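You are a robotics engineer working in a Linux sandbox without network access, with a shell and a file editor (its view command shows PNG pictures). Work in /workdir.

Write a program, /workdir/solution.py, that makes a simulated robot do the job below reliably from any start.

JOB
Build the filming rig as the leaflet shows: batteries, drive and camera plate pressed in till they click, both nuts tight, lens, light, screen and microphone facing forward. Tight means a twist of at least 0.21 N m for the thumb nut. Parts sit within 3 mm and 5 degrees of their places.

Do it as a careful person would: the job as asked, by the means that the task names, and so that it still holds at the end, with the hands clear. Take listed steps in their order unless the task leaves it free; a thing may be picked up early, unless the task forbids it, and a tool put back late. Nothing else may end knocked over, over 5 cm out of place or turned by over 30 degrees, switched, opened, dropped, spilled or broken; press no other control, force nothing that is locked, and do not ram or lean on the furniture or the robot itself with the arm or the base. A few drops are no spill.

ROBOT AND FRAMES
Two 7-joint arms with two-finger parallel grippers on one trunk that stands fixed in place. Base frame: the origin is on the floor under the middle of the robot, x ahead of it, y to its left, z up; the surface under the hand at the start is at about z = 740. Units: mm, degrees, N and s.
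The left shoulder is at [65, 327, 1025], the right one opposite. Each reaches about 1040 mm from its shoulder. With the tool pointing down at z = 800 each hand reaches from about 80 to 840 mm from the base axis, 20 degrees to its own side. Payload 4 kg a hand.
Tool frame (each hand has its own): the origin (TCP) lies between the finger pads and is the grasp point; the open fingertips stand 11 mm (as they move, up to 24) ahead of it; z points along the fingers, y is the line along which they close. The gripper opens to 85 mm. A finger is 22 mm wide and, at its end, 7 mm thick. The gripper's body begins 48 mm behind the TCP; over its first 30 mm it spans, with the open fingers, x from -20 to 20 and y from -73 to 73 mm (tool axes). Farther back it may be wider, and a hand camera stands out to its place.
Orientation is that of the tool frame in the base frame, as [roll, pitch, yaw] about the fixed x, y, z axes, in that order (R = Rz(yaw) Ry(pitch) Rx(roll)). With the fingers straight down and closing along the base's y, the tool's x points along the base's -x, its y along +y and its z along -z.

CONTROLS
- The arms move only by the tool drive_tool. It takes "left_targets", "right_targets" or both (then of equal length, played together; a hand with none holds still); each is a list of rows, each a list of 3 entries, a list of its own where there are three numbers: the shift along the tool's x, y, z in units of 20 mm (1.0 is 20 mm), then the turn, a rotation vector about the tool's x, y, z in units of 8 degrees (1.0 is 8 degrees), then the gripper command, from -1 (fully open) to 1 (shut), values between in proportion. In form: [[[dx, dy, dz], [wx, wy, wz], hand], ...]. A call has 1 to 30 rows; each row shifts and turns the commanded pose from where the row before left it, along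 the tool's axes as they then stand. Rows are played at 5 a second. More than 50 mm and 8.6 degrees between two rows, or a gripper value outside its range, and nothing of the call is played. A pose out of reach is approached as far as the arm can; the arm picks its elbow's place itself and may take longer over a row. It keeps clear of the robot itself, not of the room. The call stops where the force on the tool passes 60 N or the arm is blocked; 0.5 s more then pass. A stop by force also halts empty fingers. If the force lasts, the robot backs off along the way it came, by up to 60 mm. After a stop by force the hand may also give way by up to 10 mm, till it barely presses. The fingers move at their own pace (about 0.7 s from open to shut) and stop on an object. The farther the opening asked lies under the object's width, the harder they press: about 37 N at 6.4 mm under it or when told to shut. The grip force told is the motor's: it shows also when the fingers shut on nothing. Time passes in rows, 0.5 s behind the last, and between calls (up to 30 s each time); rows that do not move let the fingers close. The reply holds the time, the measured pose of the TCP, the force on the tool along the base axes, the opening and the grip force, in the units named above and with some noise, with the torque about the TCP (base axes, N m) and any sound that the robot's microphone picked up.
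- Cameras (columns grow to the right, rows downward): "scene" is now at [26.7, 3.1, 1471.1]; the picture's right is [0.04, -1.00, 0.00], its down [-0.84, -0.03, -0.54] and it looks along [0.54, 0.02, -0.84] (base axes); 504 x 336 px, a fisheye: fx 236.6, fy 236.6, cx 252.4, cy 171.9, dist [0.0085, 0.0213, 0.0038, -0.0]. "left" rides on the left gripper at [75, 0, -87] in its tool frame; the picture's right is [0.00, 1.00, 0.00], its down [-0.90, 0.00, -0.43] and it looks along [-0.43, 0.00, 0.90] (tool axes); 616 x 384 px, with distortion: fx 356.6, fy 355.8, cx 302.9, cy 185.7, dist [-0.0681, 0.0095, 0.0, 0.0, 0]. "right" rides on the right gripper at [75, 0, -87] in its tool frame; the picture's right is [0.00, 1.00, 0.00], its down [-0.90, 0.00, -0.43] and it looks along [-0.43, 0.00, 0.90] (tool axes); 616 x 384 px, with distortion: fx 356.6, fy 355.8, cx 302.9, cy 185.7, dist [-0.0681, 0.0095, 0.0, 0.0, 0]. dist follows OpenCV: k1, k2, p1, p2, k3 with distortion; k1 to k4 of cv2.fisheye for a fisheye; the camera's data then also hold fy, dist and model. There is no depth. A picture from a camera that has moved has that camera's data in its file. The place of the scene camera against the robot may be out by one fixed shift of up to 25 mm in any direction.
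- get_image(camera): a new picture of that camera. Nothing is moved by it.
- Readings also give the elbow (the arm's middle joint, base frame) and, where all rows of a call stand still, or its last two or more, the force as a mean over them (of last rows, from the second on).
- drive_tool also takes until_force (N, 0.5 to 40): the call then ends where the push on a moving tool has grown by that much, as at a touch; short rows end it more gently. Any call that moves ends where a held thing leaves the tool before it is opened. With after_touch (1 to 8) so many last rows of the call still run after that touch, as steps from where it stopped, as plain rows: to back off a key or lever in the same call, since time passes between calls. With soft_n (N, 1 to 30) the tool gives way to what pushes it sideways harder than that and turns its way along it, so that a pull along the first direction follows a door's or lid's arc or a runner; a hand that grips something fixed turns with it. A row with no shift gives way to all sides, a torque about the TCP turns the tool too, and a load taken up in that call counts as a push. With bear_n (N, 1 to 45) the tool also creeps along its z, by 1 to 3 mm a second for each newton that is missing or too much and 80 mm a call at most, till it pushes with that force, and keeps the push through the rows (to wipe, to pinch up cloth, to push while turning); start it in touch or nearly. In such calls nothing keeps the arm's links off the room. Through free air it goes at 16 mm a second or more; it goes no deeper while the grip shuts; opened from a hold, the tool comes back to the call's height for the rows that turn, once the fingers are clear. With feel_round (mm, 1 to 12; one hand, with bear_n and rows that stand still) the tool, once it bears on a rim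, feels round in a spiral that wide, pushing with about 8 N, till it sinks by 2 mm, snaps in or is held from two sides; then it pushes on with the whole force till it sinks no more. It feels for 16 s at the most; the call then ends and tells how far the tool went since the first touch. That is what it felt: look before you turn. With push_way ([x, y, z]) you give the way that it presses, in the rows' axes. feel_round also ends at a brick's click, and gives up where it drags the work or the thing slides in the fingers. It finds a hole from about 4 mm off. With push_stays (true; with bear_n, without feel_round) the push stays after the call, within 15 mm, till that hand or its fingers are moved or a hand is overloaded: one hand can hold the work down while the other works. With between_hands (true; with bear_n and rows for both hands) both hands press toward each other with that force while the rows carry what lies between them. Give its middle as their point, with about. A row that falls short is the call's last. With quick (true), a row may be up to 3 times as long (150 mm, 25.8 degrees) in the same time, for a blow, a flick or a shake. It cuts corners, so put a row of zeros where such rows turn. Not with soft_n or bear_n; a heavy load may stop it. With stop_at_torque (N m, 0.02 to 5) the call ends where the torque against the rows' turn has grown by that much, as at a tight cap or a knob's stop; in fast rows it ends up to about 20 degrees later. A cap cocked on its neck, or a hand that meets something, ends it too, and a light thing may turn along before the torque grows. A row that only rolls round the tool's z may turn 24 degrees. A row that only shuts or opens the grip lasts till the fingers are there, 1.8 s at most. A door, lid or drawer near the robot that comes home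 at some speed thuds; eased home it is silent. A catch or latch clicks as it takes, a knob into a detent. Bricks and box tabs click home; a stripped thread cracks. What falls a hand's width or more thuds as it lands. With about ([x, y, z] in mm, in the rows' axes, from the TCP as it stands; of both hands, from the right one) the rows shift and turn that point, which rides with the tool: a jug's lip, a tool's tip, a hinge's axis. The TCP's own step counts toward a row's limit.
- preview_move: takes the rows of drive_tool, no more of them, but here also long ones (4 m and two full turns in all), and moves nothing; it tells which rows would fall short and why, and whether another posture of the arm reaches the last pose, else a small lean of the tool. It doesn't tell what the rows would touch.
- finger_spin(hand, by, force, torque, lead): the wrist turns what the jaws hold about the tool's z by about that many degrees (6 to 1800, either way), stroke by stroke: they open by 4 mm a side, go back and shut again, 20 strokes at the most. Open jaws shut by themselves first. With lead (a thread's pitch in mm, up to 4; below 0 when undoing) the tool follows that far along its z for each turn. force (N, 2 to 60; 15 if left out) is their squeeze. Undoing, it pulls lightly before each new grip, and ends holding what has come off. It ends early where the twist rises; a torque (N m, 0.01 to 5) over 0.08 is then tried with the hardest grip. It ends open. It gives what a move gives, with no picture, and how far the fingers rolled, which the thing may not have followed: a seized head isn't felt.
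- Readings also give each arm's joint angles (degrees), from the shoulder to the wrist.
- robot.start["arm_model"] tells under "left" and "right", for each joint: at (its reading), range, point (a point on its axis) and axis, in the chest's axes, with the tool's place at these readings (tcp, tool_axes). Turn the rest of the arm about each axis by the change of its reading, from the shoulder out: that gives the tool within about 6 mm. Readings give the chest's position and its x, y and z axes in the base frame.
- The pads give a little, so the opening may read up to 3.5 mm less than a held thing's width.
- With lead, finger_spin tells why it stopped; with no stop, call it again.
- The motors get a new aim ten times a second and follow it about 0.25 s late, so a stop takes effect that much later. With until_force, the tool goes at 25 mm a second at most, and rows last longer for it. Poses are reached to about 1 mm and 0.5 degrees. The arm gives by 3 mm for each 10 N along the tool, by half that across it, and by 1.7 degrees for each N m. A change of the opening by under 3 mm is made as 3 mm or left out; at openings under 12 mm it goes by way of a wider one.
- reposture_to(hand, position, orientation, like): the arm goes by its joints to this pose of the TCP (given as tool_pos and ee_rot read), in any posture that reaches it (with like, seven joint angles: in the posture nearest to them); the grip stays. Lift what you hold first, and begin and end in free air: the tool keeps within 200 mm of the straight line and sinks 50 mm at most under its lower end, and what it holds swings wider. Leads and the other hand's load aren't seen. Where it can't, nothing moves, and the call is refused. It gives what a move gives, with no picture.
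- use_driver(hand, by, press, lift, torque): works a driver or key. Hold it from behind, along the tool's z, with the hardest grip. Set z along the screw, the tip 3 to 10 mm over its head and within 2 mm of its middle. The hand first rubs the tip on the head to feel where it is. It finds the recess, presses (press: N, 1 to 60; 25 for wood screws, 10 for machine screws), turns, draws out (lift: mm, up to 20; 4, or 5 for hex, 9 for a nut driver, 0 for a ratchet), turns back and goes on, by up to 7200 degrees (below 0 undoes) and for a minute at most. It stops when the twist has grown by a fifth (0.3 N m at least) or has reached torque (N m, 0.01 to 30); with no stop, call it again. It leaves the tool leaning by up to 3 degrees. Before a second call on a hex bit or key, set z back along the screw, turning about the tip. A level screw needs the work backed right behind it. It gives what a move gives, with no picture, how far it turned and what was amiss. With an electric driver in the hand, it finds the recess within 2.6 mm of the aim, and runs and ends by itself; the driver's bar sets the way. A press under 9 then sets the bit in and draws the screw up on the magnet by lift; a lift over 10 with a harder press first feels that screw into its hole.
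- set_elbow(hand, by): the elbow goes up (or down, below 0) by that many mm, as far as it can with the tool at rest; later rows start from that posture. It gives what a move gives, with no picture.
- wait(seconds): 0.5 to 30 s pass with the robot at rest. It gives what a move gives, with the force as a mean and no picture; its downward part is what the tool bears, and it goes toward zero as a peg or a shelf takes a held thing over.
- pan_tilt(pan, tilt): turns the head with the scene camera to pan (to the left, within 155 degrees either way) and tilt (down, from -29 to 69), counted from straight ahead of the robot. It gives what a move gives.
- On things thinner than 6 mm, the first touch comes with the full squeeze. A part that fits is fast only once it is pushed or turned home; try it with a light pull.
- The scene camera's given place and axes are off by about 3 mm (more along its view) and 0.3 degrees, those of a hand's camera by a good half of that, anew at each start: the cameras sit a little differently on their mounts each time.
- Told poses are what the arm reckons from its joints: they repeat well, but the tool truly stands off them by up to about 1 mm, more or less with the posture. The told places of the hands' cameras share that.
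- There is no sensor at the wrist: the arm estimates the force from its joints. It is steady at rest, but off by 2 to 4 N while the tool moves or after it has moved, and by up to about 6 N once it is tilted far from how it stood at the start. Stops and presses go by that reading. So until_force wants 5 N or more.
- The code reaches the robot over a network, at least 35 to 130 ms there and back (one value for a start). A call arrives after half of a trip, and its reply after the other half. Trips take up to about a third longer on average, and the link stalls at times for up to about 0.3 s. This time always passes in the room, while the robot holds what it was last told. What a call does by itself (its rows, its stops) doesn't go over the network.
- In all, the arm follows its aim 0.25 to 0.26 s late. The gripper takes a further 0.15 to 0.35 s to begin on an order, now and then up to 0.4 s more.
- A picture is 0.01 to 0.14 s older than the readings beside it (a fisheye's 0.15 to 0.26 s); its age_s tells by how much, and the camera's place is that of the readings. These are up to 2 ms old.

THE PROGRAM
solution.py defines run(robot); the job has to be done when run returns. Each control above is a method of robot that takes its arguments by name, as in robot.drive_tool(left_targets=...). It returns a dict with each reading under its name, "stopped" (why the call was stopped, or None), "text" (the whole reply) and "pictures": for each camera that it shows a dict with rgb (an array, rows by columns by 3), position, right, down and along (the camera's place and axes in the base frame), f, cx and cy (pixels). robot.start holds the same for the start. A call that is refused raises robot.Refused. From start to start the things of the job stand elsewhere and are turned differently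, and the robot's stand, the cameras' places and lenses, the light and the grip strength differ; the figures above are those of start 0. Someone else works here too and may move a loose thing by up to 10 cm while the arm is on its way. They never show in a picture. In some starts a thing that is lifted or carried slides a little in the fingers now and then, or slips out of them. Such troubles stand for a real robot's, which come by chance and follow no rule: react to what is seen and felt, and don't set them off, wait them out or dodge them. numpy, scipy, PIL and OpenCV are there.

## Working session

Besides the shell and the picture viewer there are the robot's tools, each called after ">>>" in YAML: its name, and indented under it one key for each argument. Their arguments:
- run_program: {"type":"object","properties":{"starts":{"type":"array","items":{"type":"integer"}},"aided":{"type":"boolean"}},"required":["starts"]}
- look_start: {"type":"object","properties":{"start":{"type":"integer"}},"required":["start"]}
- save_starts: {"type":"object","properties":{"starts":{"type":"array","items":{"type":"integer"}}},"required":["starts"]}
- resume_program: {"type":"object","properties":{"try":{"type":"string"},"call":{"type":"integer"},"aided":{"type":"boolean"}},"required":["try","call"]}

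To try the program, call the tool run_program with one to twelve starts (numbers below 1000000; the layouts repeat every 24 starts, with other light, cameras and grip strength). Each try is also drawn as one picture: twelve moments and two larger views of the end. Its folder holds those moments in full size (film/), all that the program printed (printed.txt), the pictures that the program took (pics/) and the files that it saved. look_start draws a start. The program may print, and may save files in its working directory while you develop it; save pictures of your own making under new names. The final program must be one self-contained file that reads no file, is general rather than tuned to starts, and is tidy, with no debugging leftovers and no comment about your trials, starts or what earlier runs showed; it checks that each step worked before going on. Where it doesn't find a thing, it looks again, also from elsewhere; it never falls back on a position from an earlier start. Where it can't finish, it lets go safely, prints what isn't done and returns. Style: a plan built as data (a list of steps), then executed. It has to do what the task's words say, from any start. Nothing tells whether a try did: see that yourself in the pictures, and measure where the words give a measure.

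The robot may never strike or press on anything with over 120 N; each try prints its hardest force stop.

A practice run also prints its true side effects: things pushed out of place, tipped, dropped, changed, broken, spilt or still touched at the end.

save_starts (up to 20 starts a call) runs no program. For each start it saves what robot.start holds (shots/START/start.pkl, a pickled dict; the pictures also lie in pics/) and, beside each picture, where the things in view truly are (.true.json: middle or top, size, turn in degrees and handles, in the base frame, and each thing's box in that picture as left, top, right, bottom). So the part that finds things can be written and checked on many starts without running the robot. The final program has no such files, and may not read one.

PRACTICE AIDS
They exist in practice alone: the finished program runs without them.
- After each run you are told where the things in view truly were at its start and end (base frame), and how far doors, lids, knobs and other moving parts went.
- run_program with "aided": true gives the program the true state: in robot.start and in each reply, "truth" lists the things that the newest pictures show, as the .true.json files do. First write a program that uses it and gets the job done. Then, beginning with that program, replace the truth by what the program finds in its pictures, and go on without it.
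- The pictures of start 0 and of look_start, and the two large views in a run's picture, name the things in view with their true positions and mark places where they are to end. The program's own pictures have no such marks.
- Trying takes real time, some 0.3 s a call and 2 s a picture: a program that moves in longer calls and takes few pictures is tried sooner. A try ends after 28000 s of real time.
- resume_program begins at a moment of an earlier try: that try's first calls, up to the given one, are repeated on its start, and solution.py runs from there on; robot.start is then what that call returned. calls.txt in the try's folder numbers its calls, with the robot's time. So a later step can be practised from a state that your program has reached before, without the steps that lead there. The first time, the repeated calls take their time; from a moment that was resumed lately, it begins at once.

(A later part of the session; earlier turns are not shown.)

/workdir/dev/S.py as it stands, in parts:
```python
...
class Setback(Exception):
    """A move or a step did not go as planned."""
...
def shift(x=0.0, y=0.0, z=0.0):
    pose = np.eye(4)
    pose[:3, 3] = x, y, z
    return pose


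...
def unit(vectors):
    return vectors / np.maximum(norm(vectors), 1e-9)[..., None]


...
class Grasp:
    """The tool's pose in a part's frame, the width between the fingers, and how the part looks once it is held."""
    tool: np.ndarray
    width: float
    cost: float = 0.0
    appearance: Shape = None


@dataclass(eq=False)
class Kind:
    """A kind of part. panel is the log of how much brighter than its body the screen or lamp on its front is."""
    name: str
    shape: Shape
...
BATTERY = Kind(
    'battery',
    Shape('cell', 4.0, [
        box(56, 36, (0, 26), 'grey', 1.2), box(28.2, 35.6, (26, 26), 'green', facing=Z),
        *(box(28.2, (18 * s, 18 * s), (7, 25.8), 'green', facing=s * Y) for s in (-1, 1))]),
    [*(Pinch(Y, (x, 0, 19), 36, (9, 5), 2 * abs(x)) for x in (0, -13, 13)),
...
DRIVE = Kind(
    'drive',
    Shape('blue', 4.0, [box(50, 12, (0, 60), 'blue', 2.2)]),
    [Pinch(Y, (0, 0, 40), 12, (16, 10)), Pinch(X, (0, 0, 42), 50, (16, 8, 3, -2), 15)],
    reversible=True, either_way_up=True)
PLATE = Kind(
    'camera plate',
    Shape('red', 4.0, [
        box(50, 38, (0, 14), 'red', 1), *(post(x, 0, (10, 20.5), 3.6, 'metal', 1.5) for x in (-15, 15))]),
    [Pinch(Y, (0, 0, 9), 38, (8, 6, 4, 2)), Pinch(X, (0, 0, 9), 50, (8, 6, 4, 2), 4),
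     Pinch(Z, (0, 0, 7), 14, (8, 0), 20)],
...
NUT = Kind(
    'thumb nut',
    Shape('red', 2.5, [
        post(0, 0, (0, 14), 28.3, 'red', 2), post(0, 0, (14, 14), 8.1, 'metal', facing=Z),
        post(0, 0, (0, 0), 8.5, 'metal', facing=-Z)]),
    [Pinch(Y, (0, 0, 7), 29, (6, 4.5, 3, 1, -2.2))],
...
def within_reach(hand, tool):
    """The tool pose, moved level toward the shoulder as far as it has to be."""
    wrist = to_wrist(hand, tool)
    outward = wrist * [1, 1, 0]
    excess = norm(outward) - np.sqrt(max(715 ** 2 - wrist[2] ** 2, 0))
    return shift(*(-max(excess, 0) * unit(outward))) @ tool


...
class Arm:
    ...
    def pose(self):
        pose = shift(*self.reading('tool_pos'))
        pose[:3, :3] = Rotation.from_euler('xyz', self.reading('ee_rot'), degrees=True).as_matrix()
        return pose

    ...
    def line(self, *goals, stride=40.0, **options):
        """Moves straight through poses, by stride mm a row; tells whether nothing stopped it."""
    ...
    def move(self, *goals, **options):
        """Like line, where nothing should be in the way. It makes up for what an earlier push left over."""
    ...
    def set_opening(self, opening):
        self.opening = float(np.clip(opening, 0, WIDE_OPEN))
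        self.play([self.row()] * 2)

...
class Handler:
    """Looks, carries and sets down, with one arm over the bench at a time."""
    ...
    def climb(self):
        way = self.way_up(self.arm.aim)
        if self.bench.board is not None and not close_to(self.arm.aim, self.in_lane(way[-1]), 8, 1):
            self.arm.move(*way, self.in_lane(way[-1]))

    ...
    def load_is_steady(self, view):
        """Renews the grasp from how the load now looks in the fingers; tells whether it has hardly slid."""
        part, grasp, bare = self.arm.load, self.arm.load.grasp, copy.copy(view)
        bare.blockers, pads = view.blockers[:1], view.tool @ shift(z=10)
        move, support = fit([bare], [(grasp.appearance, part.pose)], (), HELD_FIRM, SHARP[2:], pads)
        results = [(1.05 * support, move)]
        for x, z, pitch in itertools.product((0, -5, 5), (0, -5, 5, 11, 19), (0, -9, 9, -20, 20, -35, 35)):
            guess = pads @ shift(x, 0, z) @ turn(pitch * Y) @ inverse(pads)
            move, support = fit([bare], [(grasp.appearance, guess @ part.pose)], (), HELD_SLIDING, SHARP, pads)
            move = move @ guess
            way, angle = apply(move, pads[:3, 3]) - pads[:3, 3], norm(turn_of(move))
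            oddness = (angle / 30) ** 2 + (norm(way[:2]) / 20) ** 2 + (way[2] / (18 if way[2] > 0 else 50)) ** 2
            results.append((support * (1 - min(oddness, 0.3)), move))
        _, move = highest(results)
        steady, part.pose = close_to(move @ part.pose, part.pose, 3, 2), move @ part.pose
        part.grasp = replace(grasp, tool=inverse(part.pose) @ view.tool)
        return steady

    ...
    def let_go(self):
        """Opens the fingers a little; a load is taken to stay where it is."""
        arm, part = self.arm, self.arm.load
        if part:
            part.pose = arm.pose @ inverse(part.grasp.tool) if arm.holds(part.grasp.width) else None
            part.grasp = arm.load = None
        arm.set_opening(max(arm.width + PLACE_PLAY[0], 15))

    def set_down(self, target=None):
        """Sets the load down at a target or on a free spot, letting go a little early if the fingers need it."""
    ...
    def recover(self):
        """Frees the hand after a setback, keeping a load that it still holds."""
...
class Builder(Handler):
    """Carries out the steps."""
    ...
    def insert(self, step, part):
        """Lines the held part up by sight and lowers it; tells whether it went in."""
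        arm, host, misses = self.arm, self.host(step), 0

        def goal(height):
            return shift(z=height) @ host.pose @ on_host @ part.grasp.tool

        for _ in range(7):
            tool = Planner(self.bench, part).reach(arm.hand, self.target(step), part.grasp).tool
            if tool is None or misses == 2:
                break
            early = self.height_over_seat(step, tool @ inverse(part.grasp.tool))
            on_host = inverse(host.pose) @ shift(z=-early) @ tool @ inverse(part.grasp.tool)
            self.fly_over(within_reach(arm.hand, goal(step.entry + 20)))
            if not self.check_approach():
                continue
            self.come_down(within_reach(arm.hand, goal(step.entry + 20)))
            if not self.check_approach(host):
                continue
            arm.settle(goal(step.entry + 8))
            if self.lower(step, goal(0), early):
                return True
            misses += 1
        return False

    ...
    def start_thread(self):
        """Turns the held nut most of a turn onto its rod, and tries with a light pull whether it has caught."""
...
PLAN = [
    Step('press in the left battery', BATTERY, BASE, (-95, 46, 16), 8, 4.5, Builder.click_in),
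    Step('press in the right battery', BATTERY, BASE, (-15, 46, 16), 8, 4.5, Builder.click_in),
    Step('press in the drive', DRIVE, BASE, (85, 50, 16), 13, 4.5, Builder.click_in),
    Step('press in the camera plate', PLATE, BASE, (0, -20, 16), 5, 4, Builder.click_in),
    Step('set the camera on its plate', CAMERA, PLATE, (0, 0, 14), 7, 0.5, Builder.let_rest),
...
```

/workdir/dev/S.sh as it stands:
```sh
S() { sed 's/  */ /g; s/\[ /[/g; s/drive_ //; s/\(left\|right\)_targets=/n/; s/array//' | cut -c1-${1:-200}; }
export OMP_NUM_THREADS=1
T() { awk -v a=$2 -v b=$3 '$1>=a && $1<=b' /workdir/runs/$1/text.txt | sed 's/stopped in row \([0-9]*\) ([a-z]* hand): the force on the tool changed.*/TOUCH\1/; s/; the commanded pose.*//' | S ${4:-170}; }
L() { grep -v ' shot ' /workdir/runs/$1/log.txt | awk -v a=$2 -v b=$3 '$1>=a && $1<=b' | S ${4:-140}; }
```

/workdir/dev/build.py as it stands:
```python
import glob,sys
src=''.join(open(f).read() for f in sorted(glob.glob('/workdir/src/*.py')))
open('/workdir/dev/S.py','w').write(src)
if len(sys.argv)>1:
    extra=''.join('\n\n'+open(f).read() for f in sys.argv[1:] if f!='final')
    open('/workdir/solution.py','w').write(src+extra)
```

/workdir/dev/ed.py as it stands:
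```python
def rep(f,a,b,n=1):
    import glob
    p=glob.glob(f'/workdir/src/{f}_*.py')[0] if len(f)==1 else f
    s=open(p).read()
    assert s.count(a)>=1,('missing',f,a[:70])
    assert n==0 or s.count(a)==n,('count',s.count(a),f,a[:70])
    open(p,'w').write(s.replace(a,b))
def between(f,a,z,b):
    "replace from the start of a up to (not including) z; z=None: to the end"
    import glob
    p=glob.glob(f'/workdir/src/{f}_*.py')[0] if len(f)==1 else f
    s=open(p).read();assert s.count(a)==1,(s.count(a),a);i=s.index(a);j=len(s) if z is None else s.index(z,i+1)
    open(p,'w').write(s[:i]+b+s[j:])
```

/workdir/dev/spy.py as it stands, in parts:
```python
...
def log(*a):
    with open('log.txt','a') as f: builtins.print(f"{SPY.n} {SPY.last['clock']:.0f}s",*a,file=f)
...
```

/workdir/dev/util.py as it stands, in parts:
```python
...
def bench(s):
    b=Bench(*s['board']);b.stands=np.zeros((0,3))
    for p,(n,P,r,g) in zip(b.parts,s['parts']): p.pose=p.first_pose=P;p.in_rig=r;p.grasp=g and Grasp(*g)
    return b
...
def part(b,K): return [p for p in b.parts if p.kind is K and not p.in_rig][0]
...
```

```bash
cd /workdir; . dev/S.sh; L 019_start91 0 230 130 | grep -v ' rig \| board \|seek base\|REFUSED' | awk '!(/judge/ && s[$1]++)' | head -50; grep -c REFUSED runs/019_start91/log.txt; T 019_start91 0 42 150 | grep -v look
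```

```text
2 1458s STEP slide the filter into the light
6 1469s PRINT slide the filter into the light: the filter slipped out of the fingers
50 1524s seek filter 0.64 (([667.7, 311.4, 779.3]), 0) err [-0.3 0.4 0.3] yaw 0.4 tilt 0.0/0 3s
50 1524s plan filter 6 36.0 left (3, 0.0, 0, 0, 0, 19) 0.1s
60 1552s judge filter 0.81 [668.1 311.2 779. ] 0 err [0.1 0.2 -0. ] yaw 0.5 tilt 0.0/0
70 1571s held filter 0.57 0.58 [0. 0.1 0.1] [-0. -0. 0.] err [0.3 0.3 7.7] yaw -0.3 tilt 0.3/0
73 1574s SLID filter 0.57 0.66 [-0.8 -0. 8.4] [0. -9.2 -0. ] err [-0. -4. 0.2] yaw -0.4 tilt 9.0/0
77 1586s held filter 0.66 0.64 [-0.6 -0.1 -0.2] [0. 1. -0.2] err [0.8 3.9 -0.3] yaw 0.1 tilt 1.2/9
80 1588s SLID filter 0.61 0.61 [-2.1 -0. 2.1] [0. -0.7 -0.2] err [-0.2 6.1 -2.9] yaw 0.7 tilt 1.0/8
83 1591s held filter 0.64 0.61 [0.7 -0. -1. ] [-0. -1.2 -0.1] err [0.7 6.2 -2.3] yaw 0.8 tilt 1.6/9
86 1593s held filter 0.6 0.63 [-0.9 -0. 1.9] [-0. 0.1 -0. ] err [0.7 6.8 -3.8] yaw 0.9 tilt 0.8/10
94 1652s lower False 0.0 [2.9 -2.6 23. ]
97 1654s held filter 0.63 0.63 [-0.3 -0. -1.7] [-0. -1. -0.1] err [0.3 8.6 -3.4] yaw 1.0 tilt 1.8/14
100 1656s held filter 0.65 0.67 [-0. 0. -0.] [-0. -0. -0.] err [0.4 9.6 -3.5] yaw 0.9 tilt 1.2/15
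110 1716s lower False 0.0 [-1.6 -3.7 21.8]
112 1727s PRINT slide the filter into the light: stopped (left hand): the held thing left the tool; the commanded pose is now the 
156 1783s seek filter 0.66 (([727.5, 184.9, 749.7]), 90) err [0.5 -0.1 0.7] yaw -0.3 tilt 90.0/90 4s
156 1783s plan filter 6 258.7 left (64, 106, 60, 30, 49, 80) 0.2s
156 1783s plan filter 25 229.4 left (64, 84, 75, 15, 19, 80) 0.1s
173 1830s judge filter 0.69 [727.7 185.4 749.5] 90 err [0.7 0.4 0.5] yaw -0.2 tilt 90.0/90
187 1858s held filter 0.79 0.81 [0.2 0.1 0. ] [-0.1 -0. 0. ] err [0.1 0.4 -0.1] yaw 0.2 tilt 1.2/179
190 1862s held filter 0.77 0.77 [-0. -0. 0.] [0. 0. -0.] err [-0.7 0.1 0.6] yaw -0.3 tilt 1.2/179
194 1868s lower True 0.0 [-0.9 0.1 -1.6]
206 1882s fit let_rest>inspect filter 0.69 [0.1 0.9 -1.6] [-0.4 -0.2 -0.2] err [0.1 -0.3 -0.4] yaw -0.2 tilt 1.1/180
206 1882s fit let_rest>inspect filter 0.67 [0.2 2.2 -0.4] [-0.7 -0.3 -0. ] err [0.2 -0.2 -0.5] yaw -0.2 tilt 1.2/180
206 1882s STEP lay the microphone in its cradle
206 1882s plan microphone 6 19.0 right (24, 0.0, 0, 0, 4, 40) 0.2s
215 1897s judge microphone 0.53 [600.2 -380.2 769.5] 0 err [2.2 -0.2 3.5] yaw 0.2 tilt 0.0/0
225 1912s held microphone 0.69 0.69 [0.1 0.1 -0.2] [-0. 0.2 0.1] err [1.7 -0.4 2.9] yaw -0.1 tilt 0.1/0
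228 1915s held microphone 0.7 0.7 [-0. -0. 0.] [0. -0. -0.] err [1.2 -0.4 2.9] yaw -0.1 tilt 0.0/0
230 1919s lower True 0.0 [0.3 -0. 1.2]
3
3 1459.1 insert>fly_over>climb l n3 [651.3 212. 1083.9] [180. 30. -101.8] F [-0.5 -0.4 0.4] w 0.0 [23 47 -8 34 36 104 79] 1
4 1468.4 insert>fly_over>swing_to>reposture l repost [537.8 -19.6 1196.7] [-179.8 -59.9 -0.5] F [0.5 1.1 2.3] w 0.0 [40 15 -24 90 70 61 -90] 6
7 1470.0 recover l n1 [537.9 -19.6 1196.6] [-179.7 -59.9 -0.6] F [0.6 1. 2.4] w 0.0 [40 15 -24 90 70 61 -90] 0
8 1471.4 recover>let_go>set_opening l n2 [537.9 -19.6 1196.6] [-179.7 -59.9 -0.6] F [0.6 1.1 2.3] w 14.7 [40 15 -24 90 70 61 -90] 1
9 1475.6 survey>park>swing_to>reposture l repost [380.1 520. 1200. ] [-179.9 -0.1 90.1] F [1.9 -1.4 0.9] w 14.7 [-27 8 4 68 0 102 -58] 2
14 1481.5 survey>swing_to>reposture l repost [483.8 369.9 1095.3] [180. -24.9 -0.1] F [0.7 -0.5 1.4] w 14.7 [-17 -1 -9 103 -4 52 10] 2
17 1485.1 survey>swing_to>reposture l repost [485.7 189.1 1095. ] [179.9 -24.8 -0.1] F [0.7 1.2 1.9] w 14.7 [17 3 -8 99 13 55 -30] 2
20 1488.0 survey>swing_to>reposture l repost [486.5 9.6 1095.4] [180. -24.9 0.1] F [1.3 0.1 1.1] w 14.7 [45 17 -1 81 20 64 -53] 1
23 1491.5 survey>swing_to>reposture l repost [706.8 10.8 1095.5] [-179.8 -25. 0. ] F [-0.4 -0.8 1.3] w 14.7 [31 45 -1 35 14 78 -32] 2
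26 1494.2 survey>swing_to>reposture l repost [705.2 191.4 1095.1] [179.8 -24.9 0.2] F [1.2 -2.8 1.5] w 14.7 [14 31 0 60 7 64 -16] 1
29 1496.9 survey>swing_to>reposture l repost [703.9 370.9 1095.2] [179.8 -24.9 0.2] F [0.7 -1.7 1.1] w 14.7 [-5 28 0 64 -2 61 5] 1
32 1501.7 survey>use>park>swing_to>reposture l repost [380.1 519.8 1199.8] [-180. 0.1 90.2] F [2.6 0.2 0.3] w 14.7 [-28 9 2 68 0 102 -58] 2
33 1507.4 survey>swing_to>reposture r repost [489.4 -530.6 1095. ] [-179.7 -25. -0.1] F [1.7 1.8 1.6] w 53.5 [-34 7 0 95 -16 57 40] 3
36 1510.8 survey>swing_to>reposture r repost [488.3 -350. 1095.6] [179.8 -24.9 -0.1] F [1.6 0.1 1.5] w 53.5 [-16 0 -12 103 -2 52 4] 1
39 1514.3 survey>swing_to>reposture r repost [487.1 -170.1 1095.2] [-180. -24.9 0.1] F [1.5 2.9 0.9] w 53.5 [26 4 -1 98 13 56 -33] 1
42 1517.6 survey>swing_to>reposture r repost [708. -169.5 1094.3] [-179.9 -24.8 -0.1] F [-0.6 1.5 0.4] w 53.5 [17 32 0 57 7 65 -18] 1
```

```bash
cd /workdir; . dev/S.sh; T 019_start91 178 187 150 | grep -v look; grep 'held filter\|SLID filter' runs/01[1368]_*/log.txt | sed 's/runs.//; s/_start/ /; s/.log.txt:/ /' | S 120 | awk '{k=$1$2; a[k]=$0; if(/SLID/) print} END{for(k in a) print a[k]}' | sed 's/ [0-9]*s / /; s/filter //' | sort | head -50; echo; echo slides:; grep -c SLID runs/01[68]*/log.txt | sed 's/.*start//; s/.log.txt//' | tr '\n' ' '
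```

```text
179 1841.3 take l n5 until_force=20 [708.1 164.5 790.7] [180. 29.9 -133.4] F [-0.9 0.1 0.2] w 64.0 [26 58 -1 68 39 51 82] 2
180 1844.2 insert>fly_over>climb l n11 [663.6 164.9 1083.4] [179.9 29.9 -133.5] F [-0.1 -1.2 0.7] w 64.0 [26 37 -6 53 33 83 100] 3
184 1853.9 insert>fly_over>swing_to>reposture l repost [267.2 -21.9 1042.9] [-179.9 0.2 -0.1] F [1.8 -1.2 1.7] w 64.0 [24 21 -49 89 16 77 -75] 10
185 1856.8 insert>fly_over>swing_to l n8 [539.4 -20.6 1202.2] [179.9 -61.2 0.4] F [0.3 1.4 3.3] w 64.0 [34 17 -33 89 74 65 -93] 3
013 57 908 held 0.69 0.69 [-0. -0. 0.1] [-0. -0. 0.] err [0.1 0.3 -0.3] yaw -0.3 tilt 0.8/1
013 59 699 held 0.71 0.68 [-0. 0. 0.] [-0. -0. 0.] err [-0.5 -0.4 -0.7] yaw -0.0 tilt 0.8/1
016 72 593 held 0.65 0.63 [3.1 0. 1.8] [0. -1.3 -0. ] err [0.4 -3.3 -2.2] yaw 0.1 tilt 1.3/0
016 73 589 held 0.7 0.69 [0.1 0. -0. ] [0. 0. -0.] err [-0.1 0.9 -0.1] yaw -0.3 tilt 0.2/0
016 75 619 held 0.69 0.7 [0.1 0. -0. ] [0. 0. 0.1] err [0.9 -0.2 -0.8] yaw -0.6 tilt 0.2/0
016 79 726 held 0.69 0.69 [-0. -0. -0.] [-0. 0. -0.] err [-0.2 -0.1 -0.9] yaw -0.2 tilt 0.1/2
016 82 636 held 0.63 0.65 [3.9 -0. 0.1] [0. -1.7 -0. ] err [-1.2 -3.2 2.9] yaw -0.0 tilt 1.7/0
016 85 582 SLID 0.65 0.63 [0.1 0. 0.8] [0. -3.9 -0.1] err [-0.8 1. -0.5] yaw 0.3 tilt 3.8/0
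016 85 585 SLID 0.65 0.68 [2.1 0. -0.6] [-0. 1.6 0. ] err [-0.4 -1.2 0.2] yaw -0.2 tilt 1.4/4
016 85 591 held 0.59 0.63 [0.9 0.1 0.2] [0. 0.2 0. ] err [-0.7 -2.8 -0.7] yaw -0.1 tilt 0.5/2
016 90 622 held 0.67 0.67 [-0. -0. 0.] [-0. -0. -0.] err [0. -0.4 0.8] yaw 0.1 tilt 0.1/0
016 92 605 held 0.67 0.68 [0.1 0. -0. ] [-0. 0. 0.] err [-0.2 -1.5 -0.4] yaw -0.6 tilt 0.2/0
016 93 597 held 0.74 0.74 [-0. 0. -0.] [-0.1 -0. 0. ] err [0.2 0.4 -0.4] yaw -0.4 tilt 0.2/0
016 94 610 held 0.67 0.65 [0. -0. 0.] [-0.1 -0. -0.1] err [1. -0.3 -0.4] yaw 0.7 tilt 0.2/0
016 95 678 held 0.74 0.74 [0.1 0. 0. ] [-0. 0. 0.] err [0.1 -0.3 -0.4] yaw -0.1 tilt 0.2/0
018 77 615 held 0.68 0.68 [0. 0. -0.] [0. 0. -0.1] err [-0.1 -0.1 -0.2] yaw 0.5 tilt 0.2/0
018 80 619 held 0.66 0.67 [0. 0. -0.] [0. 0. -0.1] err [0.8 -0.6 -0.2] yaw 0.4 tilt 0.2/0
018 81 870 held 0.63 0.63 [-0. -0. 0.] [0. -0. -0.1] err [0.4 -0.2 0.2] yaw 0.2 tilt 0.0/0
018 83 717 SLID 0.1 0.69 [-1.6 -0. 2.3] [-0.1 4.5 0.2] err [-0.3 0.3 0.6] yaw -0.1 tilt 4.5/5
018 83 720 held 0.69 0.69 [0. -0. -0.] [-0.1 0. 0.1] err [-0.2 0.7 0. ] yaw 0.1 tilt 0.0/0
018 84 717 SLID 0.62 0.65 [-0.5 -0. 3. ] [0. -3.4 0.1] err [0.7 2.3 1.5] yaw 0.3 tilt 3.2/0
018 84 723 held 0.65 0.66 [0. 0. 0.] [-0.1 0. -0. ] err [0.4 2.4 1.3] yaw 0.3 tilt 0.1/3
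018 86 638 held 0.79 0.78 [0. 0. -0.] [0. 0. 0.] err [-0. 1.6 0.3] yaw -0.3 tilt 0.1/0
018 87 740 held 0.59 0.58 [-0. -0.1 0. ] [0.1 0. 0. ] err [0.4 0.2 -0.4] yaw -0.3 tilt 0.3/0
018 88 623 held 0.67 0.67 [0. 0. -0.] [0. 0. -0.] err [-0.1 -1. -0.1] yaw 0.0 tilt 0.2/0
018 89 593 held 0.75 0.75 [0. 0. 0.] [-0. 0. -0.] err [0.2 -0.3 3.1] yaw -0.1 tilt 0.1/0
018 91 732 held 0.65 0.66 [-0.1 0. 0.1] [-0.1 0.2 -0. ] err [-0.3 0.5 0.1] yaw 0.2 tilt 29.7/30

slides:
72:0 73:0 75:0 78:1 79:8 82:6 85:2 90:0 92:0 93:0 94:0 95:2 74:3 76:2 77:0 80:0 81:2 83:3 84:5 86:1 87:0 88:0 89:0 91:0 
```

```bash
cd /workdir/dev; export OMP_NUM_THREADS=1; cat > t.py <<'E'
from ed import *
rep('c','''    appearance: Shape = None
''','''    appearance: Shape = None

    @property
    def blind(self):
        """Whether the hand's camera sees the part edge on, and so cannot tell if it slides."""
        return self.width < 5
''')
rep('h','''        bare.blockers, pads =''','''        if grasp.blind:
            return True
        bare.blockers, pads =''')
rep('i','if tool is None or misses == 2:','if tool is None or misses == (1 if part.grasp.blind else 2):')
E
python3 t.py; cat > stress.py <<'E'
ATTEMPTS=9
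del PLAN[9],PLAN[1]
def quick(s,step,part):
    if part.grasp: s.start_thread();s.let_go()
PLAN[7].finish=quick
_take=Handler.take;DROPPED=set()
def w(s,t):
    _take(s,t);a=s.arm;p=a.load
    if not p or p.kind in DROPPED: return
    DROPPED.add(p.kind);rng=np.random.default_rng(int(abs(a.pose[0,3])*100))
    if rng.random()>(.25 if p.kind in(BATTERY,DRIVE,PLATE,NUT) else .5): return
    log('DROP',p.kind.name)
    if rng.random()<.6: a.move(within_reach(a.hand,shift(z=rng.uniform(50,190))@a.aim));a.set_opening(a.width+20)
    else:
        s.climb();d=unit((s.bench.board[:3,3]-a.aim[:3,3])*[1,1,0]);a.opening=min(a.width+20,85);a.line(shift(*(120*d))@a.aim,stride=20)
    a.set_opening(0);raise Setback('dropped')
Handler.take=w
_co2=Builder.carry_out
def w(s,step):
    try: _co2(s,step)
    except Exception as e:
        log('FAILED',step.title,repr(e) if isinstance(e,(Setback,StopIteration)) else traceback.format_exc());s.recover()
        if s.arm.load: s.set_down()
Builder.carry_out=w
def print(*a): log('PRINT',*a)
E
python3 build.py spy.py stress.py && timeout 100 python3 -u mock.py 50
```

```text
ok
```

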